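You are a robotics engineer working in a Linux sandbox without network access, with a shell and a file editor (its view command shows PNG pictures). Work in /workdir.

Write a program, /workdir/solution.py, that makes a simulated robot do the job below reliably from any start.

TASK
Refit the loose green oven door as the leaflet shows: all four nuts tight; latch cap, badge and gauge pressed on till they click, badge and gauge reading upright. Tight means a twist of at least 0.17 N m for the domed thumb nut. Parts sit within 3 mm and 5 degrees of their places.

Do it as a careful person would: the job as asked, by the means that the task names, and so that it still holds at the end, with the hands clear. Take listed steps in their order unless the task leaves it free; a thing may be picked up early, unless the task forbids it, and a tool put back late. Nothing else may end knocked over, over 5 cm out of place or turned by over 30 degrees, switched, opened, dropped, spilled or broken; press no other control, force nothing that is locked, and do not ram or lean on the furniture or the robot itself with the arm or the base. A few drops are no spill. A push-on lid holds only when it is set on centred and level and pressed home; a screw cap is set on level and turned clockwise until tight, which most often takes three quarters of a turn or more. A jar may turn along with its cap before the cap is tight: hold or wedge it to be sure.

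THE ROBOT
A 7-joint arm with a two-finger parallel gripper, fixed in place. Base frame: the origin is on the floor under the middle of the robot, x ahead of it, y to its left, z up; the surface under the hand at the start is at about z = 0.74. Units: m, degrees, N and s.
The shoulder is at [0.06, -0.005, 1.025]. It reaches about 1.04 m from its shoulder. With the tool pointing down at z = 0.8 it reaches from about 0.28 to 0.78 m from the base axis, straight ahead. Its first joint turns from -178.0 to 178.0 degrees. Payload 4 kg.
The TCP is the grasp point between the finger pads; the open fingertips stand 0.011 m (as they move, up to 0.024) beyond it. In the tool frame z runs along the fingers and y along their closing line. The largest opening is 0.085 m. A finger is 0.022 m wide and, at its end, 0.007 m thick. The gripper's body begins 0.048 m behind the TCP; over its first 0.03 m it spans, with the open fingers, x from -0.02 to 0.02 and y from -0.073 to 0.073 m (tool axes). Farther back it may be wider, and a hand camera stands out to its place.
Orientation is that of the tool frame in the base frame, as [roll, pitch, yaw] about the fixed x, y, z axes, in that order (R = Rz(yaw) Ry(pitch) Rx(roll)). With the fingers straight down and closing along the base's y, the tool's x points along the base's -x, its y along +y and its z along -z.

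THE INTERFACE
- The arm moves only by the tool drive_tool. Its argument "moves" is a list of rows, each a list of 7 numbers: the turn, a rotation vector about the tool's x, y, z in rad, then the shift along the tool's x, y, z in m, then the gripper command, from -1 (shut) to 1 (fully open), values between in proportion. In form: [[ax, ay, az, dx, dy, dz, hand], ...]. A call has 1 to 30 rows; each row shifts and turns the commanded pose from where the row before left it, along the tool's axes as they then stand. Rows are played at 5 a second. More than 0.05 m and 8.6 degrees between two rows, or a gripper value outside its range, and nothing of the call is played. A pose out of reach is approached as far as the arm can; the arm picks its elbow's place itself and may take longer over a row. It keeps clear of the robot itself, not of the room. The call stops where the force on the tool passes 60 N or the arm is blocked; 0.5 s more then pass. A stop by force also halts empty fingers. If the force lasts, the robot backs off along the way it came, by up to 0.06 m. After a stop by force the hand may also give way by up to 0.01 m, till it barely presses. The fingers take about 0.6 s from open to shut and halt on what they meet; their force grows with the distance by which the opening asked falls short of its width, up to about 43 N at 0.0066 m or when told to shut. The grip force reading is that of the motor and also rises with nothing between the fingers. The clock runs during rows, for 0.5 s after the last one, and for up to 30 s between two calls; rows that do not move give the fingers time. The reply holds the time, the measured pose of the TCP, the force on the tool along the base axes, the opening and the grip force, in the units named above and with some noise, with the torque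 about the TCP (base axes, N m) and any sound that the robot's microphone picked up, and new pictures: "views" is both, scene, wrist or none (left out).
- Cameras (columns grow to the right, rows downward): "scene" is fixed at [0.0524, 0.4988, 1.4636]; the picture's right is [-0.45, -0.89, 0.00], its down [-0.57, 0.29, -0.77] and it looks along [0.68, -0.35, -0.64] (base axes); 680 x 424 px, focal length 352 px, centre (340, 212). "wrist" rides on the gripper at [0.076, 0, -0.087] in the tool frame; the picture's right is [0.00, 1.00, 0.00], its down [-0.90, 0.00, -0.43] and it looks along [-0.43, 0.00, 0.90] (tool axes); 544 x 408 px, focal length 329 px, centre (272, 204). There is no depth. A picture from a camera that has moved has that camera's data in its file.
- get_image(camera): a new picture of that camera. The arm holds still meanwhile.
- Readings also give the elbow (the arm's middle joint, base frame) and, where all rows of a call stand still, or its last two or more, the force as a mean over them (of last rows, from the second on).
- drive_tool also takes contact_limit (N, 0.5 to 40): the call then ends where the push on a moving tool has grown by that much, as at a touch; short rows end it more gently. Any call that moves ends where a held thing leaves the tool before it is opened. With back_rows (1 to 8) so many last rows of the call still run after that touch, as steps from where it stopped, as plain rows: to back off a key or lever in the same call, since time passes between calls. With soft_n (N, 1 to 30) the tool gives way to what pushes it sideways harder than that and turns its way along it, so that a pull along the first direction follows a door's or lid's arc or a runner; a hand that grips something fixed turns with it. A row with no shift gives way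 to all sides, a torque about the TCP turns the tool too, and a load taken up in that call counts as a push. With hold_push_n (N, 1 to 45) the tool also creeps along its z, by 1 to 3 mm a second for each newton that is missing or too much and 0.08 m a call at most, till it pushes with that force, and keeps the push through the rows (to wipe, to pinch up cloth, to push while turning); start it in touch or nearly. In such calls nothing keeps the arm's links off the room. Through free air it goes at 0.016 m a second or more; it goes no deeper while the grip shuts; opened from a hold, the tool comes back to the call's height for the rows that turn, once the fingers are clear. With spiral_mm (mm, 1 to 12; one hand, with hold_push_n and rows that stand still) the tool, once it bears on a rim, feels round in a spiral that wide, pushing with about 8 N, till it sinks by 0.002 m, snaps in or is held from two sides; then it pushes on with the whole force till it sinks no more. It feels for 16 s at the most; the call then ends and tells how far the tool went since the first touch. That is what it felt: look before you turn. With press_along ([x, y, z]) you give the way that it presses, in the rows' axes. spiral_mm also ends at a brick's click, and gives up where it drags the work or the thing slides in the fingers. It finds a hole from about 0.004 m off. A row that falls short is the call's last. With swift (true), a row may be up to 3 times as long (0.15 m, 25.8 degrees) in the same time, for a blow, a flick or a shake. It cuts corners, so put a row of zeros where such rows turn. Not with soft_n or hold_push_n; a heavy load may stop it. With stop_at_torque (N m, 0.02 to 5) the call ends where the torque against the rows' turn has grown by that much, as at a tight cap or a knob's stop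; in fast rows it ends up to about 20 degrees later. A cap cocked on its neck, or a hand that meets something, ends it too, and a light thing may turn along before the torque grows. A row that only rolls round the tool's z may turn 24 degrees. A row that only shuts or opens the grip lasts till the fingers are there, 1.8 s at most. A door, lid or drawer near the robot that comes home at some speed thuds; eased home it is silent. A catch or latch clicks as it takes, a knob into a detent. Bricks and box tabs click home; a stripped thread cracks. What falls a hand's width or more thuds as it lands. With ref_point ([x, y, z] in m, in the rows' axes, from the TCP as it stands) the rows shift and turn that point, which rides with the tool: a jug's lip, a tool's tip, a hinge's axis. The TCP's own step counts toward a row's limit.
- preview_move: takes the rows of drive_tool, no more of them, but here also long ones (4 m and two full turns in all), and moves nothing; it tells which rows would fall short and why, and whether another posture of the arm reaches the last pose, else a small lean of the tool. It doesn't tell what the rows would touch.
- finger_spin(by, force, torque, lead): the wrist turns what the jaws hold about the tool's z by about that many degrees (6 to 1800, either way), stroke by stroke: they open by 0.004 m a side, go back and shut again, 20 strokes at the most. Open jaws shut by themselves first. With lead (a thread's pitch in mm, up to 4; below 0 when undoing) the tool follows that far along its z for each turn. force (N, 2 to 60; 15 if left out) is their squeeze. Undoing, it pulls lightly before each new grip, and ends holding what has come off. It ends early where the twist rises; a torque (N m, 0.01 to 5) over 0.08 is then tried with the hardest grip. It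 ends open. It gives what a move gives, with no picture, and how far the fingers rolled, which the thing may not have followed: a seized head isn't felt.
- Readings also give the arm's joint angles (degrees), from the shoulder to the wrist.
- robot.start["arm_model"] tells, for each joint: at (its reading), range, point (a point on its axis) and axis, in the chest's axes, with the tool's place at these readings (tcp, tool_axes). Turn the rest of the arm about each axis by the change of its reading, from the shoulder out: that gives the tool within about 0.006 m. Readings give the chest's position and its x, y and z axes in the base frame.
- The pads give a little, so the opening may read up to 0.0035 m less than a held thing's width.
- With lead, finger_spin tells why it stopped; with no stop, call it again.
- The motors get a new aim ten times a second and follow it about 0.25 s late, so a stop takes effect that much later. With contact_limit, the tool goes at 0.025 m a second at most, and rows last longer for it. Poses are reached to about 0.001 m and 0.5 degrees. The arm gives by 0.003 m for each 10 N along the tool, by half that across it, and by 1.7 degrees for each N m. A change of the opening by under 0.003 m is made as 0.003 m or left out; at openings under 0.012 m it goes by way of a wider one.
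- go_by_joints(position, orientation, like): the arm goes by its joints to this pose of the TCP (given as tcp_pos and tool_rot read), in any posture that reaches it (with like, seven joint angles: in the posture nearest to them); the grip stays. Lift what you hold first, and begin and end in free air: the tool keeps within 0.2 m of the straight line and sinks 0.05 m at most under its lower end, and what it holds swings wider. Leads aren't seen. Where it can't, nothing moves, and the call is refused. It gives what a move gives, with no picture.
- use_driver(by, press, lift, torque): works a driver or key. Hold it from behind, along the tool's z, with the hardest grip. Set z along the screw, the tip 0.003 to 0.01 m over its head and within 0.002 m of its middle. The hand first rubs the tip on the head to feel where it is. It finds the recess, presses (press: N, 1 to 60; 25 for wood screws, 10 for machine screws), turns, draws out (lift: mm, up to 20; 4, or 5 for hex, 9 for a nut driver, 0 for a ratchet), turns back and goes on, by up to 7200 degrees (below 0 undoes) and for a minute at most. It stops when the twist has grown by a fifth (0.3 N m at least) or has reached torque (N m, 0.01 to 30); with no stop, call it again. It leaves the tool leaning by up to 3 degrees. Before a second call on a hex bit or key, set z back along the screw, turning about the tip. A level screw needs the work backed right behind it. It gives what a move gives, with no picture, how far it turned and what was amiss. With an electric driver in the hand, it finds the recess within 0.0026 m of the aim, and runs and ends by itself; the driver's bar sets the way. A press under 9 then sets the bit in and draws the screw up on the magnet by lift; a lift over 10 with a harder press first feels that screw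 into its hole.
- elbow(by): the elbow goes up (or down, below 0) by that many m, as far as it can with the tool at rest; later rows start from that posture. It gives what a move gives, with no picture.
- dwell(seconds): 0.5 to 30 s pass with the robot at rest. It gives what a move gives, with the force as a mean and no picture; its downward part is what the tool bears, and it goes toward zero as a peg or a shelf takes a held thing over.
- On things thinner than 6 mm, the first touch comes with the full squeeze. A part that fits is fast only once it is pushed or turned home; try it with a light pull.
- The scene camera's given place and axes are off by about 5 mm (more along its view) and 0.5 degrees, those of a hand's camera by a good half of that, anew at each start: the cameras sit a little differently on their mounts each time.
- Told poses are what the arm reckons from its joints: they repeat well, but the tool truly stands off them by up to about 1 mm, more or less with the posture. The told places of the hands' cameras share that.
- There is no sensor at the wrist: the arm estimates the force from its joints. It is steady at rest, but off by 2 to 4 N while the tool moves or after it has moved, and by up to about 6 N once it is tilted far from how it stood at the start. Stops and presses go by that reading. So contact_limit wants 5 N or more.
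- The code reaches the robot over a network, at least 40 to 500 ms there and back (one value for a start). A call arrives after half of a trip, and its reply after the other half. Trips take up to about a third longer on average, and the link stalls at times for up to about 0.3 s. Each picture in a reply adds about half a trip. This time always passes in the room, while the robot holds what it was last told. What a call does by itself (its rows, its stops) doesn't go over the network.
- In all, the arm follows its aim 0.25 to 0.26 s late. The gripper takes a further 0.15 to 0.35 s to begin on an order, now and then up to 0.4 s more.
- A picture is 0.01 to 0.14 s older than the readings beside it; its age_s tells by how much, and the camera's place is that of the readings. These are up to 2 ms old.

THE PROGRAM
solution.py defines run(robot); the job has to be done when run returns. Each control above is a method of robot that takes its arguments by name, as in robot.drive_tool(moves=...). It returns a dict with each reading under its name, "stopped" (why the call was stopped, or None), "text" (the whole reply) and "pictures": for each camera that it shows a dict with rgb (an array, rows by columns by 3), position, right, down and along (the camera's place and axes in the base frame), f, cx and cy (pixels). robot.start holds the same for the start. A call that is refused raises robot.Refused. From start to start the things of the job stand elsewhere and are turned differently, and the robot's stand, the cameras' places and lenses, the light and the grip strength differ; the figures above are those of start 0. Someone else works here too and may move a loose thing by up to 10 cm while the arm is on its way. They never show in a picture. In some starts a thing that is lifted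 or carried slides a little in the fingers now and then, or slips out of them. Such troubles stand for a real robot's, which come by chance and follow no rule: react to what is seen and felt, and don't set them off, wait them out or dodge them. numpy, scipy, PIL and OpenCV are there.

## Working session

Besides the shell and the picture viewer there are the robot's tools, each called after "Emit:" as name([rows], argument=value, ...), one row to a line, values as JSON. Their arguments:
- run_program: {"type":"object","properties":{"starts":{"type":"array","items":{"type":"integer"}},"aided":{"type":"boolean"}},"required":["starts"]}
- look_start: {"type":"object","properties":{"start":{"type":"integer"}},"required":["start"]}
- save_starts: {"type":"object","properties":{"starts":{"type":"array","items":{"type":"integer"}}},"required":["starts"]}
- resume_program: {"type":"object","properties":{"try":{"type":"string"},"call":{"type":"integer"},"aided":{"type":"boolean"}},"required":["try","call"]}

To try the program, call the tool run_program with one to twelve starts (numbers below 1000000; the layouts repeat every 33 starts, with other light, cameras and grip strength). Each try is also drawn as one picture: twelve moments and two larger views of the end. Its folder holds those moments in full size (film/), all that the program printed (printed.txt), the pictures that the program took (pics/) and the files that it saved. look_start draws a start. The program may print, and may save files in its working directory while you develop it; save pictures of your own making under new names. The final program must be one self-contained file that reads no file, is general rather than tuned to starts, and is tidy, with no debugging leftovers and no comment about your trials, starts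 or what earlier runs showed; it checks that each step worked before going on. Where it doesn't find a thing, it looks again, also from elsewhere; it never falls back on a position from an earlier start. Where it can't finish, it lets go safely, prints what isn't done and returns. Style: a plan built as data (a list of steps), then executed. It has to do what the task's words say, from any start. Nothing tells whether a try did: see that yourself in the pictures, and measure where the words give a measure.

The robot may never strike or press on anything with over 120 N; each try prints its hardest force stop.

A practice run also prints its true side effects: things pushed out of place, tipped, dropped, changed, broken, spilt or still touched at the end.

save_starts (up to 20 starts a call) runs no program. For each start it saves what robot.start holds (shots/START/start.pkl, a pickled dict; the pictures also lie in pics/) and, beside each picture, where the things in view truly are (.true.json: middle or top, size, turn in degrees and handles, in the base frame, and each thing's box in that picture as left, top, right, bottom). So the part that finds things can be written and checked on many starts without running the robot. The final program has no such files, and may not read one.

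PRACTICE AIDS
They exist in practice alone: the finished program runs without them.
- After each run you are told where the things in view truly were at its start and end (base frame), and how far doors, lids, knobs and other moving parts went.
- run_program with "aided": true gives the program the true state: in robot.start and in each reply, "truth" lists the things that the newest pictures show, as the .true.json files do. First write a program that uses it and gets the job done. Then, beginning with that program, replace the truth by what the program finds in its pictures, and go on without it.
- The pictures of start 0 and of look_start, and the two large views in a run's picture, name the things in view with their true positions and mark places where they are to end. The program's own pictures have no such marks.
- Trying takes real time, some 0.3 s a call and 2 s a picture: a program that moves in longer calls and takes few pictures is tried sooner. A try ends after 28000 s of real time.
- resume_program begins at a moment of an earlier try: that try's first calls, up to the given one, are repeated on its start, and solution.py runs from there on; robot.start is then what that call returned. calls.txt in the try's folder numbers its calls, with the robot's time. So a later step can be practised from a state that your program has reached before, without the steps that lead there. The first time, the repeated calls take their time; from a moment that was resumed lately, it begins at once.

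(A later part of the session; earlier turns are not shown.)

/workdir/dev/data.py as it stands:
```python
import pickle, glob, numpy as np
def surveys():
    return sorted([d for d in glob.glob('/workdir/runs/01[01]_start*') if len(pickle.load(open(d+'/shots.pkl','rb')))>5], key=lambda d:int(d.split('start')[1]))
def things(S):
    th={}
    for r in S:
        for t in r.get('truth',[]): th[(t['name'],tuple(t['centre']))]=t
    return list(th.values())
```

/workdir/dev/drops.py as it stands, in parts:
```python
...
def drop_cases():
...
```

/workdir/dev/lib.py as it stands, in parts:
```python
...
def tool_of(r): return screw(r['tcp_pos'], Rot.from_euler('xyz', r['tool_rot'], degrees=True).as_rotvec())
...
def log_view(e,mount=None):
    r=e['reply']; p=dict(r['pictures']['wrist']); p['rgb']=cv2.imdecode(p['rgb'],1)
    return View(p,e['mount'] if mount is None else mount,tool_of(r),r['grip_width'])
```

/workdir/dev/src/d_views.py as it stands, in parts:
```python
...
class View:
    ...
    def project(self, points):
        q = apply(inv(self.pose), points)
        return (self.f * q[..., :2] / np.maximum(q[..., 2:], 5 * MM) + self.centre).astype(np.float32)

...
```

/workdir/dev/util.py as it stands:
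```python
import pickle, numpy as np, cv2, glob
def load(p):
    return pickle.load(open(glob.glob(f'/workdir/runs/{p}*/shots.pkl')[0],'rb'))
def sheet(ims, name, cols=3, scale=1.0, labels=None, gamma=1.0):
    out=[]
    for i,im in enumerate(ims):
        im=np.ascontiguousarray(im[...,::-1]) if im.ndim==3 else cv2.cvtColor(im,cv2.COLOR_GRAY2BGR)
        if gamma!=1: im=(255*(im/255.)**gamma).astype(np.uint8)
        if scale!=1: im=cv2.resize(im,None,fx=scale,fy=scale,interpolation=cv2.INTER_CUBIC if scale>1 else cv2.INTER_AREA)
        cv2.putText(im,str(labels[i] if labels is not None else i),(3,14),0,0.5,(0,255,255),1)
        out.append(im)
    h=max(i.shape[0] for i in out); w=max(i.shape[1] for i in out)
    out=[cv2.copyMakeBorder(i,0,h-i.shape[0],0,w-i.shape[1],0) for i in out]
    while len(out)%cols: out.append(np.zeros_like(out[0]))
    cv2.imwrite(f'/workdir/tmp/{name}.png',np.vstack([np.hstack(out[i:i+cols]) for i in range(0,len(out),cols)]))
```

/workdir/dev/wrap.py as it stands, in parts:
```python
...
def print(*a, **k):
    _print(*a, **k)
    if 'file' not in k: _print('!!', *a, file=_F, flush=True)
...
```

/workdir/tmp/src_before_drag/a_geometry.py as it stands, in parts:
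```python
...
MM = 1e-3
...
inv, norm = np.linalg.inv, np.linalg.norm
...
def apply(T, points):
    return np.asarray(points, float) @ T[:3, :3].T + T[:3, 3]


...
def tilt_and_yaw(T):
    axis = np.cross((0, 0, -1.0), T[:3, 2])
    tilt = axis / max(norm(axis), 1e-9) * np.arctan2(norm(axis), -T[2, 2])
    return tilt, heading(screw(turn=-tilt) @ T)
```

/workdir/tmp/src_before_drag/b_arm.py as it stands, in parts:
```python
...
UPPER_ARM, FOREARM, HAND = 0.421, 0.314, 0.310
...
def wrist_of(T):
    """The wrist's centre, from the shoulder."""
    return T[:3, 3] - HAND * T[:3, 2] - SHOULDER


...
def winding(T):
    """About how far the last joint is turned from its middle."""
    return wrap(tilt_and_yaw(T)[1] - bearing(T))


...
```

```bash
cd /workdir/dev; cat src/g_job.py; cat wrap.py
```

```text
# ---------------------------------------------------------------- the plan

@dataclass(eq=False)
class Step:
    what: str
    kind: Kind
    seat: tuple                 # of the part's underside, in mm along, up and over the door
    rise: float                 # mm over its seat at which the part meets its pins
    rest: float                 # mm over its seat under which it is on them
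    finish: str = 'set'         # 'set', 'screw' or 'press'


PLAN = [
    Step('upper hinge strap', STRAP, (154.3, 75, 34), 20, 4.5),
    Step('lower hinge strap', STRAP, (154.3, -75, 34), 20, 4.5),
    Step('nut on the upper strap', NUT, (135, 75, 45), 9, 7.5, 'screw'),
    Step('nut on the lower strap', NUT, (135, -75, 45), 9, 7.5, 'screw'),
    Step('latch bush', BUSH, (-95, -60, 34), 24, 5),
    Step('latch bar', LATCH, (-147.2, -60, 42), 16, 5),
    Step('latch cap', CAP, (-95, -60, 50), 8, 4, 'press'),
    Step('outer pillar', PILLAR, (-172, 25, 34), 46, 5),
    Step('inner pillar', PILLAR, (-72, 25, 34), 46, 5),
    Step('handle bar', HANDLE, (-120.8, 25, 60), 20, 5),
    Step('outer nut on the handle', NUT, (-172, 25, 71), 9, 7.5, 'screw'),
    Step('inner nut on the handle', NUT, (-72, 25, 71), 9, 7.5, 'screw'),
    Step('heat gauge', GAUGE, (25, 70, 34), 5, 3, 'press'),
    Step('name badge', BADGE, (25, -85, 34), 5.5, 3.5, 'press')]

# Where the hand's camera looks (mm along and up the door), how it is turned and leant, and from how far.
TOUR = [(0, -90, 0, 18, 400), (-300, 170, 45, 18, 340), (-320, 30, 80, 18, 350), (-270, -110, 110, 18, 340),
        (-100, -40, 110, 15, 240), (-60, -110, 40, 15, 250), (70, 20, -30, 15, 240), (100, -100, -110, 15, 240),
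        (270, -110, -110, 18, 340), (320, 30, -80, 18, 350), (300, 170, -45, 18, 340)]
WORKPLACE = (-480, 480, -235, 350)
TIGHT = 0.25                    # N m
THREAD = 1200                   # degrees that a nut takes at the least before it can be tight
ATTEMPTS = 5
GIVE = 0.3 * MM                 # of the arm along the tool, for each newton
CLOSE = [(14, 7), (8, 4), (5, 2.2), (4, 1.4), (3, 1.0)]
SHOWS = 0.27                    # the match from which a part counts as seen


# ---------------------------------------------------------------- the job

class Job:
    def __init__(self, robot):
        self.robot, self.arm = robot, Arm(robot)
        self.mount, self.twists = np.eye(4), itertools.cycle((1.0, 0.88, 0.76))
        self.door = self.bench = self.leaflet = None        # the bench is where the door lay at first
        self.loose, self.doubted, self.fitted, self.bad_grips = [], [], [], []
        self.held = self.grip = self.in_hand = self.lost_at = None
        self.screwed = {step: 0.0 for step in PLAN}

    # ---- what is where

    def seat_of(self, step, door=None):
        return (self.door if door is None else door) @ pose(np.array(step.seat) * MM)

    def parts(self):
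        return self.loose + [Part(step.kind, self.seat_of(step)) for step in self.fitted]

    def low_obstacles(self, but):
        return np.vstack([apply(self.door, DOOR_FACE), skin(DOOR[1:], self.door),
                          *[skin(part.kind.shape, part.pose) for part in self.parts() if part is not but]])

    def tall_obstacles(self):
        if self.leaflet is None:
            return np.zeros((0, 3))
        return np.vstack([apply(self.leaflet, LEAFLET_SHEET), apply(self.bench, SURROUNDINGS)])

    def obstacles(self, but):
        return np.vstack([self.low_obstacles(but), self.tall_obstacles()])

    def blockers(self, T, reach=0.12):
        """The shapes and poses of the other parts near that pose."""
        return [(part.kind.shape, part.pose) for part in self.parts()
                if part is not self.held and MM < norm(part.pose[:3, 3] - T[:3, 3]) < reach]

    def over_door(self, points):
        return within(self.door, np.repeat(DOOR_HALF, 2) * (-1, 1, -1, 1), points)

    def over_table(self, points):
        return ~np.any([self.over_door(points), within(self.leaflet, LEAFLET_FOOT, points),
                        ~within(self.bench, WORKPLACE, points),
                        *[within(self.bench, np.add(box[:4], (-8, 8, -8, 8)), points) for box in NEIGHBOURS]], axis=0)

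    # ---- getting about

    def way_to(self, goal, level=TABLE + 0.135):
        """Poses that lead to goal, with the TCP no lower than level between its ends, clear of what stands tall."""
        arm, tall, load, best = self.arm, self.tall_obstacles(), [], (-np.inf, None)
        if self.held:
            points = skin(self.held.kind.shape, self.in_hand) / MM
            load = [(points[:, 0].min(), points[:, 0].max(), abs(points[:, 1]).max(), -10, points[:, 2].max() + 12)]

        def room(poses):
            return min(clearance(T, arm.opening, max(arm.opening, arm.width), tall, load) for T in poses)

        enough = min(room([arm.aim, goal]) - 2, 25)
        for up, front in itertools.product((0, 0.05, 0.1), (0.4, 0.1, 0.02)):
            ends = [raised(T, max(level + up - T[2, 3], 0)) for T in (arm.aim, goal)]
            drawn = [pose(-self.bench[:3, 1] * max(apply(inv(self.bench), T[:3, 3])[1] - front, 0)) @ T for T in ends]
            way = [within_reach(T) for T in (ends[0], *drawn, ends[1])] + [goal]
            best = max(best, (room(arm.route(way, 0.025)), way), key=lambda option: option[0])
            if best[0] >= enough:
                break
        return best[1]

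    def carry_to(self, goal):
        """As way_to, but only as high as the held part needs to clear what lies under its way."""
        points, level = self.low_obstacles(self.held), TABLE
        hang = max(T[2, 3] - apply(T @ self.in_hand, piece.points)[:, 2].min()
                   for T in (self.arm.aim, goal) for piece in self.held.kind.shape)
        for _ in range(3):
            way = self.way_to(goal, level + 14 * MM + hang)
            track = np.vstack([np.linspace(a[:2, 3], b[:2, 3], 25) for a, b in zip([self.arm.aim] + way, way)])
            under = cKDTree(track).query(points[:, :2])[0] < (0.7 * self.held.kind.length + 45) * MM
            level = points[under, 2].max(initial=level)
        return way

    def view(self):
        return View(self.arm.reply['pictures']['wrist'], self.mount, self.arm.at, self.arm.width)

    def look(self, *goals):
        self.arm.lift_elbow()
        self.arm.go(*goals, rest=1, views='wrist')
        return self.view()

    # ---- finding the door and the parts

    def find_door(self):
        """A first guess from the fixed camera; the arm moves aside if it is in the way."""
        picture = self.robot.start['pictures']['scene']
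        for aside in (50, -50, 0):
            self.bench, match = spot_door([View(picture)], (0.35, 0.05), 850, 8)
            if match > 0.55:
                self.arm.unwind(bearing(downward(self.bench[:3, 3], 0)))
                return
            self.arm.unwind(aside)
            picture = self.robot.get_image(camera='scene')['pictures']['scene']
        raise Trouble('the door is not to be seen')

    def tour(self):
        """Looks the workplace over and fixes the door; the first time also the camera's mount and the leaflet."""
        arm = self.arm
        for _ in range(3):
            arm.opening, views, twist = arm.opening if self.held else OPEN, [], next(self.twists)
            for u, v, yaw, lean, distance in TOUR:
                target = apply(self.bench, (u * MM, v * MM, 0.02))
                goal = vantage(target, heading(self.bench) + 90 + yaw * twist, lean, distance * MM)
                views.append(self.look(*([goal] if views else self.way_to(goal, TABLE + 0.2))))
            door, mount, match = calibrate(views, spot_door(views, self.bench[:3, 3], 400, 4)[0])
            if match > 0.25:
                if self.door is None:
                    self.bench, self.mount, self.leaflet = door, mount, spot_leaflet(views, door)
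                self.door = door
                return views
        raise Trouble('the door does not show clearly')

    def survey(self):
        """Finds the parts that are still to be fitted."""
        views, wanted = self.tour(), [step.kind for step in PLAN if step not in self.fitted]
        self.loose = [part for part in self.loose if part.on_door]
        for part in self.loose:
            wanted.remove(part.kind)
        self.loose += find_parts([*wanted, LID, LID], views, self.bench, WORKPLACE, self.door, self.over_table,
                                 self.loose, self.doubted)

    def search_near(self, kind, place):
        """Looks from three sides for a part that has left that place."""
        u, v, _ = apply(inv(self.bench), place) / MM
        target = apply(self.bench, np.array([np.clip(u, -400, 340), np.clip(v, -170, 190), 10]) * MM)
        facing = bearing(downward(target, 0))
        self.arm.opening = OPEN
        views = [self.look(*self.way_to(vantage(target, facing + yaw, 14, 0.33), TABLE + 0.2)) for yaw in (-60, 0, 60)]
        box = tuple(np.clip(np.round([u - 190, u + 190, v - 190, v + 190]),
                            np.repeat(WORKPLACE[::2], 2), np.repeat(WORKPLACE[1::2], 2)))
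        found = find_parts([kind], views, self.bench, box, self.door, self.over_table, self.loose, self.doubted)
        self.loose += [part for part in found if part.score > (0.7 if kind is NUT else 0.9)]

    def recognise(self, part, view):
        """Corrects a lying part's pose by a close view; tells whether it shows there."""
        kind, blockers = part.kind, [(DOOR[:1], self.door), *self.blockers(part.pose)]
        starts = [part.pose @ pose(yaw=yaw) for yaw in ((0, 180) if kind is HANDLE else (0,))]
        if kind is NUT:
            starts += [part.pose @ pose(shift) for shift in circle(5 * MM, 0, n=5)]
        T, match = max((fit(kind.shape, T, [view], CLOSE, blockers=blockers) for T in starts), key=lambda one: one[1])
        if kind in (GAUGE, BADGE):
            T, _ = read_print(kind, T, view)
        doubts = sum(other.kind is kind and part.overlaps(other) for other in self.doubted)
        part.pose = T
        return match > SHOWS * (0.65 if kind is NUT else 1) * 0.8 ** min(doubts, 2)

    # ---- taking a part and putting it down

    def take(self, step):
        """Finds a part for the step and shuts the fingers on it."""
        for _ in range(8):
            if self.lost_at is not None:
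                place, self.lost_at = self.lost_at, None
                self.search_near(step.kind, place)
            parts = [part for part in self.loose if part.kind is step.kind]
            if not parts:
                self.survey()
                continue
            part = max(parts, key=lambda part: (part.on_door, part.score))
            grip = self.line_up(part, step)
            if grip and not grip.hold.width:
                self.slide(part, grip)
            elif grip and self.grasp(part, grip):
                return
            elif not grip or not part.kind.length:
                self.doubted.append(part)
            self.lose(part, part.pose[:3, 3])
        raise Trouble(f'the {step.kind.name} is not to be found')

    def lose(self, part, place):
        self.loose.remove(part)
        self.lost_at = place

    def choose_grip(self, part, step):
        """A grip on the part or, where none suits a long part, a place to bear on it."""
        setting = self.seat_of(step), self.obstacles(part), self.bad_grips
        grip = plan_grip(part, HOLDS[part.kind], *setting)
        if part.kind in TOPS and (not grip or grip.room < 1.5 or len(self.bad_grips) % 3 == 2):
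            return plan_grip(part, TOPS[part.kind], *setting) or grip
        return grip

    def line_up(self, part, step):
        """Chooses a grip and brings the hand over it, with two close looks; None where the part is not there."""
        grip, self.arm.opening = self.choose_grip(part, step), OPEN
        if grip and part.kind.domed and part.on_door:
            self.arm.go(*self.way_to(raised(grip.tool, 0.04)))
            return grip
        if not grip or not self.recognise(part, self.look(*self.way_to(within_reach(raised(grip.tool, 0.1))))):
            return None
        grip, before = self.choose_grip(part, step), part.pose
        if not grip or not self.recognise(part, self.look(*self.way_to(raised(grip.tool, 0.04), grip.tool[2, 3] + 0.1))):
            return None
        turn = wrap(2 * heading(part.pose @ inv(before))) / 2 * (not grip.hold.round)
        grip.tool = pose(part.pose[:3, 3], turn) @ pose(-before[:3, 3]) @ grip.tool
        return grip if norm(part.pose[:3, 3] - before[:3, 3]) < 8 * MM else None

    def slide(self, part, grip):
        """Bears lightly on the part with the shut fingertips and draws it into the open."""
        arm = self.arm
        shift = plan_slide(part, self.obstacles(part), self.over_door if part.on_door else self.over_table)
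        self.bad_grips.append(grip.tool)
        arm.opening = 0
        arm.go(raised(grip.tool, 0.025), rest=4)
        arm.note(arm.play(arm.route([raised(grip.tool, -5 * MM)], 3 * MM), contact_limit=5))
        bearing_on = pose((0, 0, min(grip.tool[2, 3] - 1.5 * MM - arm.at[2, 3], 0))) @ arm.at
        arm.note(arm.play(arm.route([bearing_on, within_reach(pose(shift) @ bearing_on)], 8 * MM)))
        arm.go(within_reach(raised(arm.aim, 0.04)), step=0.02, rest=1)
        part.pose = pose(shift) @ part.pose

    def grasp(self, part, grip):
        """Goes down round the part and shuts the fingers; tells whether they have it."""
        arm = self.arm
        self.bad_grips.append(grip.tool)
        arm.opening = grip.opening
        arm.go(raised(grip.tool, 0.04), rest=3)
        arm.play(arm.route([grip.tool], 6 * MM) + [grip.tool], contact_limit=10)
        if arm.at[2, 3] - grip.tool[2, 3] > 2.5 * MM:
            arm.go(raised(arm.aim, 0.04))
            return False
        self.shut_on(part, grip)
        if grip.swing and self.holding():
            arm.set_fingers(grip.ajar)
            arm.go(grip.tool @ pose(yaw=grip.swing), rest=1)
            self.shut_on(part, grip)
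        if not self.holding():
            self.let_go()
            return False
        self.bad_grips.clear()
        return True

    def shut_on(self, part, grip):
        grip.tool = self.arm.at
        part.pose = grip.squared(part)
        self.arm.set_fingers(0)
        self.held, self.grip, self.in_hand = part, grip, inv(self.arm.at) @ part.pose

    def holding(self):
        return self.held is not None and abs(self.arm.width / MM - self.grip.hold.width) < 2.2

    def ease_off(self):
        arm, push = self.arm, self.arm.reply['force'][2] - 3
        if push > 2:
            arm.note(arm.play([raised(arm.aim, push * GIVE)] * 6))

    def let_go(self):
        """Takes the push off, opens the fingers a little and draws them up."""
        arm = self.arm
        self.ease_off()
        arm.set_fingers(min(arm.width + 13 * MM, OPEN))
        self.held = None
        arm.go(within_reach(raised(arm.aim, 0.04)), step=0.02, rest=1)

    def put_down(self):
        """Lays the held part on a free spot of the door, where the hand can take it from straight above."""
        part, points = self.held, self.obstacles(self.held)
        points = points[points[:, 2] > TABLE + (DOOR_TOP + 3) * MM]

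        def cost(spot):
            tool = spot @ inv(self.in_hand)
            beside = cKDTree(Part(part.kind, spot).spine()[:, :2]).query(points[points[:, 2] < TABLE + 0.1, :2])[0].min()
            room = min(clearance(tool, self.arm.width, self.arm.width + 13 * MM, points),
                       beside / MM - part.kind.width / 2 - 12)
            return strain(tool) + 1000 * (not reachable(tool)) + max(22 - room, 0) + 15 * max(4 - room, 0)

        spot = min((self.door @ pose((u * MM, v * MM, DOOR_TOP * MM), yaw)
                    for u in (30, 60, 0) for v in (-18, -35) for yaw in range(0, 360, 20)), key=cost)
        tool = spot @ inv(self.in_hand)
        self.arm.go(*self.carry_to(raised(tool, 12 * MM)))
        self.arm.note(self.arm.play(self.arm.route([raised(tool, -1.5 * MM)], 3 * MM), contact_limit=6))
        part.pose = pose((*(self.arm.at @ self.in_hand)[:2, 3], spot[2, 3]), heading(self.arm.at @ self.in_hand))
        self.let_go()

    # ---- fitting a part

    def check_grip(self, view):
        """Measures where the part is in the fingers."""
        kind, T = self.held.kind, view.tool @ self.in_hand
        square = pose(yaw=0 if kind.length else tilt_and_yaw(view.tool)[1] - heading(T))
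        fits = [fit(kind.shape, T @ square @ pose((slide * MM, 0, 0)), [view], CLOSE[1:],
                    np.array([2, 200, 2000, FIXED, FIXED, 1])) for slide in (0, -5, 5, -10, 10)]
        found, match = max(fits, key=lambda one: one[1] - 5 * norm(one[0][:3, 3] - T[:3, 3]))
        if match > SHOWS:
            T = found @ inv(square)
        if kind is GAUGE:
            T, _ = read_print(kind, T, view)
        self.in_hand = inv(view.tool) @ T

    def sight_door(self, view):
        """The door's pose as the arm reckons it in this posture; None if it is not where it was."""
        blockers = self.blockers(view.tool, 0.3) + [(self.held.kind.shape, view.tool @ self.in_hand)]
        door, match = fit(DOOR, self.door, [view], CLOSE[2:], np.array([25, 25, FIXED, FIXED, FIXED, 8]), blockers)
        return door if match > 0.17 else None

    def seated_tool(self, step, door):
        """The upright tool pose that has the held part on its seat."""
        seat = self.seat_of(step, door)
        yaw = tilt_and_yaw(seat @ inv(self.in_hand))[1] if step.kind.turns_matter else bearing(downward(seat[:3, 3], 0))
        tool = downward((0, 0, 0), yaw)
        return pose(seat[:3, 3] - (tool @ self.in_hand)[:3, 3]) @ tool

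    def set_on(self, step):
        """Brings the held part over its pins and down onto them."""
        arm, hover, door, toured = self.arm, (step.rise + 9) * MM, self.door, False

        def gap():
            return (arm.at[2, 3] - tool[2, 3]) / MM

        for _ in range(3):
            view = self.look(*self.carry_to(raised(self.seated_tool(step, door), hover)))
            if not self.holding():
                raise Trouble('the part has slipped')
            if not step.kind.domed:
                self.check_grip(view)
            door = self.sight_door(view)
            if door is None and not toured:
                self.tour()
                door, toured = self.door, True
                continue
            door = self.door if door is None else door
            tool = self.seated_tool(step, door)
            arm.go(raised(tool, hover - 4 * MM), rest=1)
            arm.sounds.clear()
            arm.note(arm.play(arm.route([raised(tool, -2 * MM)], 3 * MM), contact_limit=6))
            if gap() > 1.5:
                arm.bear(10, 4)
            if gap() > step.rest:
                arm.bear(10, 3, spiral_mm=4)
            aside = norm(arm.at[:2, 3] - tool[:2, 3]) / MM
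            if self.holding() and gap() < step.rest and aside < 6:
                self.loose.remove(self.held)
                self.fitted.append(step)
                if step.kind is NUT and aside > 2:
                    self.let_go()
                return
            self.ease_off()
            arm.go(raised(arm.aim, hover - gap() * MM))
            if step.kind.domed:
                break
        raise Trouble('it does not go onto its pins')

    def screw_down(self, step):
        """Turns the nut until, at the end of its thread, the twist tells that it is tight."""
        arm, middle = self.arm, apply(self.seat_of(step), (0, 0, 7 * MM + finger_tip(NUT.width * MM)))
        if not self.held:
            tool = downward(middle, bearing(downward(middle, 0)))
            arm.opening = (NUT.width + 14) * MM
            arm.go(*self.way_to(raised(tool, 0.03), tool[2, 3] + 0.04), rest=3)
            arm.note(arm.play(arm.route([tool], 5 * MM), contact_limit=8))
        self.held = None
        for _ in range(4):
            reply = arm.note(self.robot.finger_spin(by=1800, force=15, torque=TIGHT, lead=1.0))
            arm.opening, stopped = arm.width, reply['stopped'] or ''
            self.screwed[step] += abs(reply.get('fingers rolled', 0))
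            if 'twist' in stopped and self.screwed[step] > THREAD:
                return
            if arm.width < (NUT.width - 5) * MM:
                break
        if 'twist' not in stopped:
            self.unfit(step)
        raise Trouble('the nut does not run down and get tight')

    def press_home(self, step):
        """Pushes harder and harder till the part clicks: in the grip first, then with the shut fingertips."""
        arm = self.arm
        for push in (14, 22, 30):
            if self.held and 'snap' not in arm.sounds:
                arm.bear(push, 5)
        if 'snap' in arm.sounds:
            return
        if self.held:
            self.let_go()
        top = apply(self.seat_of(step), (0, 0, step.kind.height * MM + finger_tip(0)))
        tool = downward(top, tilt_and_yaw(arm.aim)[1])
        arm.go(*self.way_to(raised(tool, 0.015), tool[2, 3] + 0.03))
        arm.set_fingers(0)
        arm.note(arm.play(arm.route([raised(tool, -2 * MM)], 3 * MM), contact_limit=6))
        for push in (30, 38, 45):
            if 'snap' not in arm.sounds:
                arm.bear(push, 6)
        for _ in range(4):
            if 'snap' not in arm.sounds and arm.reply['force'][2] < 53:
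                arm.note(arm.play([raised(arm.aim, -3 * GIVE)] * 3))
        if 'snap' not in arm.sounds:
            raise Trouble('it does not click')

    def inspect(self, step):
        """Makes sure that the part shows on its seat, with its print upright."""
        seat, self.arm.opening = self.seat_of(step), OPEN
        for _ in range(2):
            view = self.look(within_reach(raised(self.arm.aim, 0.04)))
            T, match = fit(step.kind.shape, seat, [view], CLOSE[1:], blockers=self.blockers(seat))
            if step.kind in (GAUGE, BADGE):
                T, _ = read_print(step.kind, T, view)
            off = inv(seat) @ T
            if match > 0.8 * SHOWS and norm(off[:3, 3]) < 3 * MM and abs(heading(off)) < 5:
                return
        if step.finish == 'set':
            self.unfit(step, T)
        raise Trouble('it does not show on its seat')

    def unfit(self, step, T=None):
        """Counts the step's part as loose again."""
        self.fitted.remove(step)
        self.screwed[step] = 0.0
        self.loose.append(Part(step.kind, self.seat_of(step) if T is None else T))

    def carry_out(self, step):
        for _ in range(ATTEMPTS):
            try:
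                self.free_hand()
                if step not in self.fitted:
                    self.take(step)
                    for _ in range(2):
                        if not self.grip.fits:
                            self.put_down()
                            self.take(step)
                    self.set_on(step)
                if step.finish == 'screw':
                    self.screw_down(step)
                elif step.finish == 'press':
                    self.press_home(step)
                self.let_go()
                if not step.kind.domed:
                    self.inspect(step)
                return
            except Trouble as trouble:
                print(f'{step.what}: {trouble}')
        raise Trouble(f'gave up on the {step.what}')

    def free_hand(self):
        """After a mishap: lays down what is still held, and draws the hand up."""
        if self.held in self.loose:
            if self.holding():
                return self.put_down()
            self.lose(self.held, (self.arm.at @ self.in_hand)[:3, 3])
        if self.held or self.arm.at[2, 3] < TABLE + 0.12:
            self.let_go()

    def withdraw(self):
        self.free_hand()
        self.arm.opening = OPEN
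        self.arm.go(within_reach(raised(self.arm.aim, max(TABLE + 0.24 - self.arm.aim[2, 3], 0))))


def run(robot):
    job, todo = Job(robot), list(PLAN)
    try:
        job.find_door()
        job.survey()
        while todo:
            job.carry_out(todo[0])
            todo.pop(0)
    except (Trouble, robot.Refused) as trouble:
        print('Stopped:', trouble)
    try:
        job.withdraw()
    except (Trouble, robot.Refused) as trouble:
        print('The hand could not be drawn clear:', trouble)
    print('Not done: ' + ', '.join(step.what for step in todo) if todo else 'The door is refitted.')


# ======== development wrapper
import pickle, time, traceback, sys
_run, _LOG, _JOB = run, [], []
_F = open('log.txt', 'w')
def _say(*a): print(*a, file=_F, flush=True)
def _strip(r):
    r = {k: v for k, v in r.items() if k != 'arm_model'}
    if r.get('pictures'):
        r['pictures'] = {c: {**p, 'rgb': cv2.imencode('.png', p['rgb'])[1]} for c, p in r['pictures'].items()}
    return r
_PLAIN = {'t','tcp_pos','tool_rot','force','ft_torque','grip_width','grip_force','stopped','text','pictures','truth','joint angles','elbow','chest position','chest axes','mean force','arm_model',"joints allow a turn about the tool's z of"}
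class _Spy:
    def __init__(self, robot):
        self.r, self.Refused, self.start = robot, robot.Refused, robot.start
        _LOG.append(dict(name='start', reply=_strip(robot.start)))
    def __getattr__(self, name):
        def call(**kw):
            if name == 'finger_spin' and QUICK and _JOB[0].step is not None and PLAN.index(_JOB[0].step) in QUICK:
                r = dict(self.r.finger_spin(**{**kw, 'by': 300})); r['stopped'] = 'twist (quick)'; r['fingers rolled'] = 2150
            else:
                r = getattr(self.r, name)(**kw)
            j = _JOB[0]; f = sys._getframe(1); stack = []
            while f: stack.append(f.f_code.co_name); f = f.f_back
            stack = [s for s in stack if hasattr(Job, s) and s not in ('look', 'carry_out')]
            _LOG.append(dict(name=name, kw=kw, reply=_strip(r), where=stack[:1], step=j.step and PLAN.index(j.step), door=j.door, mount=j.mount,
                             in_hand=j.in_hand if j.held else None, loose=[(p.kind.name, p.pose) for p in j.loose]))
            if 'tcp_pos' in r:
                p = np.array(r['tcp_pos']) if j.door is None else apply(inv(j.door), r['tcp_pos'])
                _say('  #%d %.0fs %s %s%s uvz %s F %s w %.1f J %s %s %s' % (len(_LOG) - 1, r['t'], stack[:1], name if name != 'drive_tool' else len(kw['moves']),
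                     {k: v for k, v in kw.items() if k not in ('moves', 'position', 'orientation', 'like')} or '', (p * 1000).round(1).tolist(), np.round(r['force']).astype(int).tolist(), r['grip_width'] * 1000,
                     [round(a) for a in r['joint angles']], r['stopped'] or '', {k: v for k, v in r.items() if k not in _PLAIN} or ''))
            return r
        return call
_init, _carry, _fit, _read = Job.__init__, Job.carry_out, fit, read_print
def _new_init(self, robot): _JOB.append(self); self.step = None; _init(self, robot)
def _new_carry(self, step):
    self.step = step; _say('==', PLAN.index(step), step.what, 'real %.0f' % (time.time() - _T0)); _carry(self, step)
def fit(shape, T, views, *a, **k):
    U, m = _fit(shape, T, views, *a, **k); who = sys._getframe(1).f_code.co_name
    if who == '<genexpr>': who = sys._getframe(2).f_code.co_name
    if hasattr(Job, who):
        e = inv(T) @ U
        _LOG[-1].setdefault('fits', []).append((who, T, U, m))
        _say('     fit', who, '%.2f' % m, (e[:3, 3] * 1000).round(1).tolist(), np.degrees(turn_of(e)).round(1).tolist())
    return U, m
def read_print(kind, T, view):
    U, m = _read(kind, T, view); _say('     print %.2f turn %.1f' % (m, heading(inv(T) @ U))); return U, m
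_print = print
def print(*a, **k):
    _print(*a, **k)
    if 'file' not in k: _print('!!', *a, file=_F, flush=True)
Job.__init__, Job.carry_out = _new_init, _new_carry
def run(robot):
    global _T0
    _T0 = time.time()
    try: _run(_Spy(robot))
    except Exception: print(traceback.format_exc()[-900:])
    finally:
        pickle.dump(_LOG, open('log.pkl', 'wb')); _say('real %.0f' % (time.time() - _T0))
```

```bash
cd /workdir/dev; sed -n '/^def find_parts/,$p' /workdir/tmp/src_before_drag/e_finding.py; cat lib.py ed.py t_fs.py t_fs2.py drops.py exp3.py t_plan.py; ls /workdir /workdir/runs* | head -60
```

```text
def find_parts(wanted, views, frame, box, door, free, known=(), doubted=()):
    """The likeliest free place in the box for each wanted kind, clear of the known parts; faint kinds come last."""
    reliefs = {level: relief(views, grid(frame, box, 1.0, level)) for level in {kind.level for kind in wanted}}
    floor, chosen, wanted = grid(frame, box, 1.0, 0), [], list(wanted)
    standing, allowed = parallax(views, floor), free(floor).astype(np.uint8)
    for faint in (False, True):
        found = []
        for part in [*known, *chosen]:
            ends = (apply(inv(frame), part.spine()[[0, -1]])[:, :2] / MM - box[::2]).round().astype(int).tolist()
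            cv2.line(allowed, *ends, 0, int(part.kind.width) + 16)
        for kind in [kind for kind in KINDS if kind in wanted and (kind in (NUT, LID)) == faint]:
            cue = greenness(views, grid(frame, box, 1.0, 8)) if kind is STRAP else standing
            for T, likely in candidates(kind, (reliefs[kind.level], cue), allowed, frame, box):
                near = [view for view in views if view.sees(view.project(T[None, :3, 3]))[0]]
                fitted, match = max((fit(kind.shape, T @ pose(yaw=yaw), near, ROUGH, blockers=[(DOOR[:1], door)])
                                     for yaw in ((0, 180) if kind.length else (0,))), key=lambda one: one[1])
                part = Part(kind, T if kind is NUT else fitted, likely + match)
                part.score -= 0.2 * sum(part.kind is other.kind and part.overlaps(other) for other in doubted)
                if part.score > (0.5 if kind is NUT else 0.85 if kind is LID else 0.7):
                    found.append(part)
        for part in sorted(found, key=lambda part: -part.score):
            if part.kind in wanted and not any(part.overlaps(other) for other in [*known, *chosen]):
                chosen.append(part)
                wanted.remove(part.kind)
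    return chosen


import glob
for f in sorted(glob.glob('/workdir/dev/src/*.py')): exec(compile(open(f).read(),f,'exec'))
from util import sheet
from data import *
import time, sys
def tool_of(r): return screw(r['tcp_pos'], Rot.from_euler('xyz', r['tool_rot'], degrees=True).as_rotvec())
def view_of(r,mount=np.eye(4)): return View(r['pictures']['wrist'],mount,tool_of(r),r['grip_width'])
NAMES={'hinge strap':STRAP,'domed thumb nut':NUT,'latch bush':BUSH,'latch bar':LATCH,'latch cap':CAP,'handle pillar':PILLAR,'handle bar':HANDLE,'heat gauge':GAUGE,'name badge':BADGE,'model hotplate lid':LID}
def true_pose(t): return pose((*t['centre'][:2],t['foot_top_z'][0]),t['yaw'])
def overlay(v,items,box=None,scale=3,pad=15,gamma=0.85,mask=False):
    uv=np.vstack([v.edges(s,T)[1] for s,T in items]+[np.zeros((0,2))])
    if box is None:
        if not len(uv): return np.zeros((10,10,3),np.uint8)
        box=np.r_[uv.min(0)-pad,uv.max(0)+pad]
    x0,y0,x1,y1=np.clip(np.array(box).astype(int),0,[543,407,544,408])
    rgb=v.rgb.copy()
    if mask: rgb[cv2.dilate(v.free,None)>v.free]=(0,255,255)
    im=cv2.resize((255*(rgb[y0:y1,x0:x1].clip(0,255)/255.)**gamma).astype(np.uint8),None,fx=scale,fy=scale,interpolation=cv2.INTER_CUBIC)
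    for q in ((uv-[x0,y0]+.5)*scale-.5): cv2.circle(im,(int(q[0]*16),int(q[1]*16)),8,(255,0,255),-1,cv2.LINE_AA,4)
    return im
def load_log(d):
    L=pickle.load(open(glob.glob(f'/workdir/runs/{d}')[0]+'/log.pkl','rb')); return L
def log_view(e,mount=None):
    r=e['reply']; p=dict(r['pictures']['wrist']); p['rgb']=cv2.imdecode(p['rgb'],1)
    return View(p,e['mount'] if mount is None else mount,tool_of(r),r['grip_width'])
class Ed:
    def __init__(self,p): self.p='/workdir/dev/src/'+p; self.s=open(self.p).read()
    def rep(self,a,b,n=1):
        c=self.s.count(a); assert c==n or (n==0 and c),(a,c); self.s=self.s.replace(a,b); return self
    def between(self,a,b,new):
        assert self.s.count(a)==1,(a,self.s.count(a))
        i=self.s.index(a); j=self.s.index(b,i+1) if b else len(self.s); self.s=self.s[:i]+new+self.s[j:]; return self
    def save(self): open(self.p,'w').write(self.s)
# sightings of all forms on both grounds, for every drop case -> cache
from drops import *
from multiprocessing import Pool
cv2.setNumThreads(1)
C=drop_cases()
def job_of(c):
    e=c['es'][-1]; job=Job.__new__(Job); job.door=job.bench=e['door']; job.leaflet=c['leaflet']; job.fitted=[PLAN[i] for i in c['fitted']]; job.held=None
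    by={k.name:k for k in KINDS if not k.fallen}; job.loose=[Part(by[n],p) for n,p in e['loose']]; job.doubted=[]
    return job
def one(n):
    c=C[n]; job=job_of(c); views=[log_view(e) for e in c['es']]; kind=NAMES[c['t']['name']]
    v=views[1]; ray=v.pose[:3,2]; target=v.pose[:3,3]+ray*0.33
    u,w,_=apply(inv(job.bench),target)/MM
    box=tuple(np.clip(np.round([u-190,u+190,w-190,w+190]),np.repeat(WORKPLACE[::2],2),np.repeat(WORKPLACE[1::2],2)))
    out=[]; t0=time.time()
    for level,free in((0,job.over_table),(DOOR_TOP,job.over_door)):
        frame=raised(job.bench,level*MM); allowed=free(grid(frame,box,1.0,0)).astype(np.uint8)
        for part in job.parts():
            ends=(apply(inv(frame),part.spine()[[0,-1]])[:,:2]/MM-box[::2]).round().astype(int).tolist()
            cv2.line(allowed,*ends,0,int(part.kind.width)+16)
        out+=[(KINDS.index(p.kind),p.pose,p.score) for p in sightings([k for k in KINDS if k.upright is kind],views,frame,box,allowed,[(DOOR[:1],job.door)])]
    return out,time.time()-t0
if __name__=='__main__':
    with Pool(os.cpu_count()) as p: R=p.map(one,range(len(C)),1)
    pickle.dump(R,open('/workdir/tmp/fs.pkl','wb')); print(max(r[1] for r in R))
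from drops import *
C=drop_cases(); R=pickle.load(open('/workdir/tmp/fs.pkl','rb'))
def nm(k): k=KINDS[k]; return 'U' if not k.fallen else ('I' if abs(k.turn[1])>85 else 'S')
from collections import defaultdict
D=defaultdict(list)
for c,(r,_) in zip(C,R):
    t=c['t']; 
    if t['foot_top_z'][0]<0.7: continue
    want='U' if t['tilt']<50 or (t['tilt']>130 and 'bush' in t['name']) else 'S' if t['tilt']<130 else 'I'; door=t['foot_top_z'][0]>0.76
    near=lambda T:norm(T[:2,3]-t['centre'][:2])<0.012 and (T[2,3]>0.76)==door
    best={f:max([s for k,T,s in r if nm(k)==f and near(T)],default=0) for f in 'USI'}
    far={f:max([s for k,T,s in r if nm(k)==f and not near(T) and norm(T[:2,3]-t['centre'][:2])>0.03 and T[2,3]<0.76],default=0) for f in 'USI'}
    fd=max([s for k,T,s in r if not near(T) and T[2,3]>0.76],default=0)
    err=min([(-s,norm(T[:2,3]-t['centre'][:2])*1000) for k,T,s in r if nm(k)==want and near(T)],default=(0,99))[1]
    D[(t['name'],want,door)].append([best['U'],best['S'],best['I'],far['U'],far['S'],far['I'],fd,err,best[want]-max(v for f,v in best.items() if f!=want)])
print('at true place U S I | false on table U S I | false on door | err | margin')
for k,v in sorted(D.items()):
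    v=np.array(v)
    if len(v)<=3 or k[1]!='U':
        for x in v: print('%-16s %s %s'%(k[0],k[1],'door' if k[2] else '    '),' '.join('%.2f'%a for a in x))
    else: print('%-16s %s %s'%(k[0],k[1],'door' if k[2] else '    '),'n=%d'%len(v),' '.join('%.2f/%.2f'%(a.min(),a.max()) for a in v.T[:3]),'|',' '.join('%.2f'%a.max() for a in v.T[3:8]),'| %.2f med %.2f'%(v[:,8].min(),np.median(v[:,8])))
from lib import *
def drop_cases():
    p='/workdir/tmp/drops.pkl'
    if os.path.exists(p): return pickle.load(open(p,'rb'))
    out=[]
    for d in sorted(glob.glob('/workdir/runs/014_*')):
        L=pickle.load(open(d+'/log.pkl','rb')); lf=[t for e in L[:13] for t in e['reply'].get('truth',[]) if t['name']=='leaflet']
        for i,e in enumerate(L):
            if e.get('dropped'): out.append(dict(run=d[-3:],i=i,t=e['dropped'],es=L[i-2:i+1],leaflet=true_pose(lf[0])@pose((0,-.0965,0)),fitted=[],place=None))
    for run,i0 in (('013_start104',122),('015_start172',290),('015_start177',192),('015_start183',137)):
        L=load_log(run); idx=[i for i in range(i0,len(L)) if L[i]['where']==['search_near'] and L[i]['reply'].get('pictures')][:3]
        k=PLAN[L[i0]['step']].kind; lf=[t for e in L[:13] for t in e['reply'].get('truth',[]) if t['name']=='leaflet']
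        t=min((t for j in idx for t in L[j]['reply']['truth'] if NAMES.get(t['name']) is k),key=lambda t:norm(np.subtract(t['centre'],L[i0]['reply']['tcp_pos'])))
        out.append(dict(run=run[-3:],i=idx[-1],t=t,es=[L[j] for j in idx],leaflet=true_pose(lf[0])@pose((0,-.0965,0)),fitted=list(range(L[i0]['step']))))
    pickle.dump(out,open(p,'wb')); return out
import os

# ======== drop experiment
import random
def _run(robot):
    job = Job(robot); arm = job.arm
    job.find_door(); job.survey(); rng = random.Random(int(job.door[0, 3] * 1e5))
    free = max(range(-150, 151, 10), key=lambda u: min(norm(p.spine()[:, :2] - apply(job.door, (u * MM, -0.15, 0))[:2], axis=1).min() for p in job.loose))
    yaw = heading(job.door); yaw += 180 * (abs(wrap(yaw - bearing(downward(job.door[:3, 3], 0)))) > 90)
    arm.opening = 28 * MM
    for d in rng.sample([9, 11, 13, 15, 17, 19, 21, 23], 3):
        tool = downward(apply(job.door, (free * MM, (-134.4 - d - 14) * MM, 2 * MM + finger_tip(0.028))), yaw)
        if stretch(tool): break
        arm.go(*job.way_to(raised(tool, 0.04), tool[2, 3] + 0.05), rest=3)
        r = arm.note(arm.play(arm.route([tool], 3 * MM), contact_limit=5))
        q = apply(inv(job.door), arm.at[:3, 3]) / MM
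        _say('PROBE', d, 'gap %.1f tip %.1f w %.1f' % (-134.4 - q[1] - arm.width * 500, q[2] - finger_tip(arm.width) / MM, arm.width / MM), bool(r['stopped']), r['force'])
        arm.go(raised(tool, 0.05))
    order = [2, 2, 2, 2, 2, 2, 7, 7, 6, 6, 5, 5, 4, 0, 0, 9, 12, 13]; rng.shuffle(order)
    for n, k in enumerate(order):
        step = job.step = PLAN[k]
        if not any(p.kind is step.kind for p in job.loose): continue
        _say('==', k, step.what)
        try:
            part = max([p for p in job.loose if p.kind is step.kind], key=lambda p: p.score)
            grip = job.line_up(part, step)
            if not grip or not job.grasp(part, grip):
                _say('!! not taken'); job.loose.remove(part); continue
            if n % 4 == 3 and not any(p.on_door for p in job.loose):
                job.put_down(); grip = job.line_up(part, step)
                if not grip or not job.grasp(part, grip):
                    _say('!! not taken again'); continue
            goal = raised(job.seated_tool(step, job.door), (step.rise + 9) * MM) if grip.fits else raised(job.door @ pose((0.03, -0.02, 0.046)) @ pose(yaw=heading(inv(job.door) @ part.pose)) @ inv(job.in_hand), 0)
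            path = arm.route(job.carry_to(goal), 0.047)[:5]; at = rng.choice([1, 2])
            steps = [inv(a) @ b for a, b in zip([arm.aim] + path, path)]
            arm.note(robot.drive_tool(moves=[[*map(float, turn_of(s)), *map(float, s[:3, 3]), -1.0 if i < at else 0.6] for i, s in enumerate(steps)], views='wrist'))
            place = part.pose[:3, 3]; job.loose.remove(part); job.held = None
            before = len(job.loose); job.search_near(step.kind, place)
            T = [t for t in arm.reply['truth'] if _NAMES.get(t['name']) is step.kind and all(norm(np.array(t['centre'][:2]) - p.pose[:2, 3]) > 0.015 for p in job.loose[:before])]
            t = min(T, key=lambda t: norm(np.array(t['centre']) - place), default=None)
            _say('DROP', step.kind.name.replace(' ', '_'), at, len(_LOG) - 1, t and (t['tilt'], round(t['foot_top_z'][0] * 1000 - 740), round(norm(np.array(t['centre'][:2]) - place[:2]) * 1000)),
                 [(round(p.score, 2), t and round(norm(np.array(t['centre'][:2]) - p.pose[:2, 3]) * 1000)) for p in job.loose[before:]])
            _LOG[-1]['dropped'] = t
            del job.loose[before:]
            if t: job.loose.append(Part(step.kind if t['tilt'] < 8 else LID, pose((*t['centre'][:2], t['foot_top_z'][0]), t['yaw'])))
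        except Trouble as e:
            _say('!!', e); job.held = None; job.let_go()
_NAMES={'hinge strap':STRAP,'domed thumb nut':NUT,'latch bush':BUSH,'latch bar':LATCH,'latch cap':CAP,'handle pillar':PILLAR,'handle bar':HANDLE,'heat gauge':GAUGE,'name badge':BADGE}
from lib import *
from alltruth import layouts
n=st=0
for s,TH in sorted(layouts().items()):
    door=[true_pose(t) for t in TH if t['name']=='loose oven door']
    if not door: print(s,'no door'); continue
    job=Job.__new__(Job); job.door=job.bench=door[0]; job.fitted=[]; job.bad_grips=[]
    job.leaflet=([true_pose(t)@pose((0,-.0965,0)) for t in TH if t['name']=='leaflet']+[door[0]@pose((0,.18,0))])[0]
    job.loose=[Part(NAMES[t['name']],true_pose(t)) for t in TH if t['name'] in NAMES]; line='%d(%d):'%(s,len(job.loose)); t0=time.time()
    for p in job.loose:
        if p.kind is LID: continue
        step=[x for x in PLAN if x.kind is p.kind][-1]; keep=p.pose
        for _ in range(3):
            g=job.choose_grip(p,step)
            if g is None: line+=' !!'+p.kind.name; break
            tl,yaw=tilt_and_yaw(g.tool); lean=np.degrees(np.arcsin(g.tool[2,0])); sk=0 if g.hold.round else wrap(2*(yaw-heading(p.pose)))/2
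            if g.room<2.2 or abs(sk)>15 or not g.hold.width or _: line+=' [%s x%d l%d s%d w%d r%.1f m%d%s]'%(p.kind.name.split()[-1 if p.kind not in(LATCH,HANDLE) else 0],g.hold.x,round(lean),round(sk),winding(g.tool),g.room,g.opening/MM-g.hold.width,'' if g.fits else ' stage')
            if g.hold.width: n+=1; st+=not g.fits; break
            sh=plan_slide(p,job.obstacles(p),job.over_table); p.pose=pose(sh)@p.pose; line+=' SLIDE %s'%(inv(job.door)[:3,:3]@sh/MM).round()[:2]
        p.pose=keep
    if line[-1]!=':' or time.time()-t0>9: print(line,'%.1fs'%(time.time()-t0))
print(n,st)
/workdir:
dev
pics
runs
shots
solution.py
start0
tmp

/workdir/runs:
002_start1
004_start1
005_start8
006_start8
007_start8
008_start8
009_start41
009_start74
009_start8
010_start0
010_start1
010_start13
010_start15
010_start32
010_start4
010_start6
010_start7
011_start10
011_start15
011_start17
011_start18
011_start22
011_start25
011_start34
011_start38
011_start7
011_start9
012_start4
013_start104
013_start106
013_start108
013_start109
013_start111
013_start112
013_start114
013_start117
013_start121
013_start124
013_start129
013_start131
014_start133
014_start135
014_start136
014_start138
014_start141
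014_start143
014_start147
014_start152
014_start155
014_start158
```

```bash
cd /workdir/dev; cat > t_x.py <<'E'
from drops import *
from collections import Counter
C=drop_cases()
K=Counter()
for n,c in enumerate(C):
    t=c['t']; z=round(t['foot_top_z'][0]*1000-740); q=apply(inv(c['es'][-1]['door']),t['centre'])/MM
    K[t['name'],round(t['tilt']/30)*30, z>20]+=1
    if 3<t['tilt']<85 or 95<t['tilt']<178 or (z not in (0,34,-1,33)): print(n,c['run'],t['name'],t['tilt'],z,q.round())
for k,v in sorted(K.items()): print(k,v)
E
python t_x.py; cat t_drop.py; python t_drop.py '01[35]_*' 2>&1 | tail -40
```

```text
10 135 hinge strap 89 -3 [350. -17.  14.]
12 135 handle pillar 90 -3 [-258. -204.   10.]
43 138 name badge 160 0 [-324.  164.    9.]
75 143 handle pillar 90 -3 [-235.  -60.   10.]
78 143 domed thumb nut 43 -3 [260. -94.  15.]
96 147 latch cap 90 -2 [ -42. -184.   11.]
107 152 handle pillar 90 -4 [-431.   14.   10.]
113 152 latch cap 0 -694 [-172. -321. -687.]
117 155 handle pillar 90 -3 [-172. -157.   10.]
127 158 hinge strap 24 -1 [387. -44.  15.]
144 160 latch cap 90 -2 [-247.   91.   11.]
146 160 handle pillar 90 -4 [-336. -169.   10.]
171 177 handle pillar 90 -3 [-356.  274.   10.]
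('domed thumb nut', 0, False) 45
('domed thumb nut', 0, True) 7
('domed thumb nut', 30, False) 1
('domed thumb nut', 90, False) 1
('domed thumb nut', 180, False) 4
('handle bar', 0, False) 9
('handle bar', 90, False) 1
('handle pillar', 0, False) 14
('handle pillar', 0, True) 1
('handle pillar', 90, False) 8
('heat gauge', 0, False) 8
('heat gauge', 0, True) 1
('hinge strap', 0, False) 16
('hinge strap', 30, False) 1
('hinge strap', 90, False) 1
('latch bar', 0, False) 17
('latch bar', 0, True) 5
('latch bush', 0, False) 7
('latch bush', 0, True) 2
('latch bush', 180, False) 1
('latch cap', 0, False) 8
('latch cap', 0, True) 2
('latch cap', 90, False) 2
('latch cap', 180, False) 2
('name badge', 0, False) 7
('name badge', 90, False) 1
('name badge', 150, False) 1
from lib import *
import os
for d in sorted(glob.glob('/workdir/runs/'+sys.argv[1])):
    L=pickle.load(open(d+'/log.pkl','rb')); picks=0
    for i,e in enumerate(L):
        r=e['reply']
        if e.get('where')==['shut_on']: picks+=1
        if 'left the tool' in str(r.get('stopped')) and e.get('step') is not None:
            k=PLAN[e['step']].kind; door=e['door']
            j=max(j for j in range(i) if L[j].get('where') in(['shut_on'],['grasp']) and L[j]['kw']['moves'][0][6]==-1)
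            a=np.array(L[j]['reply']['tcp_pos']); b=np.array(r['tcp_pos'])
            n=[x['reply'] for x in L[i:] if x['reply'].get('pictures') and x['reply'].get('truth')]
            before=[t for x in L[:j] if x['reply'].get('pictures') for t in [x['reply'].get('truth',[])]][-1]
            c=[t for t in (n[min(2,len(n)-1)]['truth'] if n else []) if NAMES.get(t['name']) is k and all(norm(np.subtract(t['centre'],o['centre']))>0.002 for o in before if o['name']==t['name'])]
            t=min(c,key=lambda t:norm(t['centre']-b),default=None)
            f=lambda p:(apply(inv(door),p)*1000).round().astype(int).tolist()
            print(d[-12:],i,k.name,r['stopped'][8:17],'of',len(e['kw']['moves']),'dt %.1f'%(r['t']-L[j]['reply']['t']),'lean %.0f'%np.degrees(np.arcsin(tool_of(L[j]['reply'])[2,0])),'from',f(a),'stop',f(b),'lands',t and (f(t['centre']),t['tilt']),r.get('heard'))
    print(d[-12:],'picks',picks)
013_start104 122 pillar in row 5: of 16 dt 1.8 lean 10 from [-389, 84, 34] stop [-382, 82, 128] lands ([-356, 78, 10], 90) None
013_start104 322 pillar in row 3: of 3 dt 65.9 lean 10 from [-351, 87, 34] stop [-230, 291, 214] lands None None
013_start104 picks 0
013_start106 picks 0
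013_start108 picks 0
013_start109 122 latch bar in row 5: of 22 dt 1.5 lean -0 from [-355, 162, 26] stop [-348, 94, 120] lands ([-343, 113, 17], 0) thud
013_start109 235 nut in row 4: of 16 dt 1.3 lean -0 from [317, 6, 26] stop [317, 6, 119] lands ([302, 3, 9], 0) None
013_start109 picks 0
013_start111 picks 0
013_start112 picks 0
013_start114 247 latch cap in row 3: of 3 dt 439.8 lean -15 from [-38, -185, 29] stop [-44, 252, 182] lands None None
013_start114 picks 0
013_start117 54 nut in row 4: of 13 dt 1.5 lean 0 from [373, -91, 26] stop [356, -78, 96] lands None None
013_start117 181 nut in row 4: of 17 dt 1.5 lean 0 from [282, -190, 27] stop [262, -180, 121] lands ([293, -212, 9], 0) None
013_start117 picks 0
013_start121 picks 0
013_start124 picks 0
013_start129 picks 0
013_start131 picks 0
015_start169 picks 6
015_start170 picks 23
015_start172 86 nut in row 8: of 13 dt 2.2 lean -10 from [352, 168, 28] stop [189, 63, 106] lands ([251, 103, 9], 0) None
015_start172 267 badge in row 4: of 22 dt 1.8 lean -0 from [-336, 268, 26] stop [-336, 242, 130] lands ([-331, 270, 5], 0) None
015_start172 278 badge in row 5: of 19 dt 1.9 lean 25 from [-332, 266, 28] stop [-331, 205, 132] lands ([-285, 91, 14], 90) None
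015_start172 290 badge in row 15 of 30 dt 3.9 lean -10 from [-354, 285, 27] stop [-250, 70, 132] lands ([-285, 91, 14], 90) thud
015_start172 picks 27
015_start174 picks 22
015_start176 picks 23
015_start177 127 latch bar in row 4: of 13 dt 1.4 lean -0 from [-327, 79, 26] stop [-327, 79, 120] lands ([-348, 56, 17], 0) None
015_start177 192 pillar in row 4: of 20 dt 1.6 lean 15 from [-385, 278, 34] stop [-386, 256, 130] lands ([-356, 274, 10], 90) None
015_start177 picks 17
015_start178 picks 21
015_start183 137 latch bar in row 5: of 11 dt 1.8 lean -0 from [96, -5, 60] stop [55, -15, 120] lands ([63, -14, 51], 0) None
015_start183 picks 11
015_start184 192 nut in row 4: of 16 dt 1.4 lean -0 from [277, -154, 26] stop [277, -155, 121] lands ([283, -153, 9], 0) None
015_start184 picks 25
015_start188 picks 20
015_start195 picks 22
015_start197 picks 23
```

```bash
cd /workdir/dev; cat > t_x.py <<'E'
from lib import *
def forearm(T):
    w=wrist_of(T); d=norm(w)
    slope = np.arcsin(w[2] / d) - np.arccos(np.clip((FOREARM ** 2 + d ** 2 - UPPER_ARM ** 2) / (2 * FOREARM * d),-1,1))
    return np.r_[np.cos(slope) * w[:2] / norm(w[:2]), np.sin(slope)]
def exact(T):
    x,y,_=np.cross(forearm(T),T[:3,2])@T[:3,:3]; return np.degrees(np.arctan2(x,-y))
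for d in sorted(glob.glob('/workdir/runs/015_*')):
    L=pickle.load(open(d+'/log.pkl','rb'))
    if d.endswith('169'): print([j['range'] for j in pickle.load(open('/workdir/shots/1/start.pkl','rb'))['arm_model']['joints']] if os.path.exists('/workdir/shots/1/start.pkl') else '') if (os:=__import__('os')) else 0
    for i,e in enumerate(L):
        if e.get('where')==['shut_on']:
            r=e['reply']; T=tool_of(r); J=r['joint angles']; t=np.degrees(norm(tilt_and_yaw(T)[0]))
            if t>12 or abs(J[4])>50: print(d[-3:],i,'tilt %.0f w %.0f exact %.0f bend %.0f'%(t,winding(T),exact(T),np.degrees(np.arccos(forearm(T)@T[:3,2]))),[round(a) for a in J])
E
python t_x.py 2>&1 | head -90
```

```text
Traceback (most recent call last):
  File "/workdir/dev/t_x.py", line 10, in <module>
    if d.endswith('169'): print([j['range'] for j in pickle.load(open('/workdir/shots/1/start.pkl','rb'))['arm_model']['joints']] if os.path.exists('/workdir/shots/1/start.pkl') else '') if (os:=__import__('os')) else 0
                                                     ~~~~~~~~~~~~~~~~~~~~~~~~~~~~~~~~~~~~~~~~~~~~~~~~~~~~~~~~~~~~~~~~~^^^^^^^^^^
KeyError: 'joints'
```

```bash
cd /workdir/dev; cat > t_y.py <<'E'
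from drops import *
C=drop_cases(); ims=[]; lab=[]
for n,c in enumerate(C):
    t=c['t']
    if t['name']=='latch cap' and (t['foot_top_z'][0]>0.76 or t['tilt']>20) and t['foot_top_z'][0]>0.7 or (t['name']=='domed thumb nut' and t['tilt']>20):
        for e in c['es'][:3:2]:
            v=log_view(e); x,y=v.project(np.array([t['centre']]))[0].astype(int)
            im=np.pad(v.rgb,((40,40),(40,40),(0,0)))[max(y,0):y+80,max(x,0):x+80]
            if im.shape[:2]==(80,80):
                ims.append(cv2.resize((255*(im/255)**0.7).astype(np.uint8),None,fx=2.5,fy=2.5,interpolation=cv2.INTER_CUBIC)); lab.append('%d %s %d'%(n,t['name'][-3:],t['tilt']))
sheet(ims,'a',cols=6,labels=lab)
E
python t_y.py
```

```text
(no output)
```

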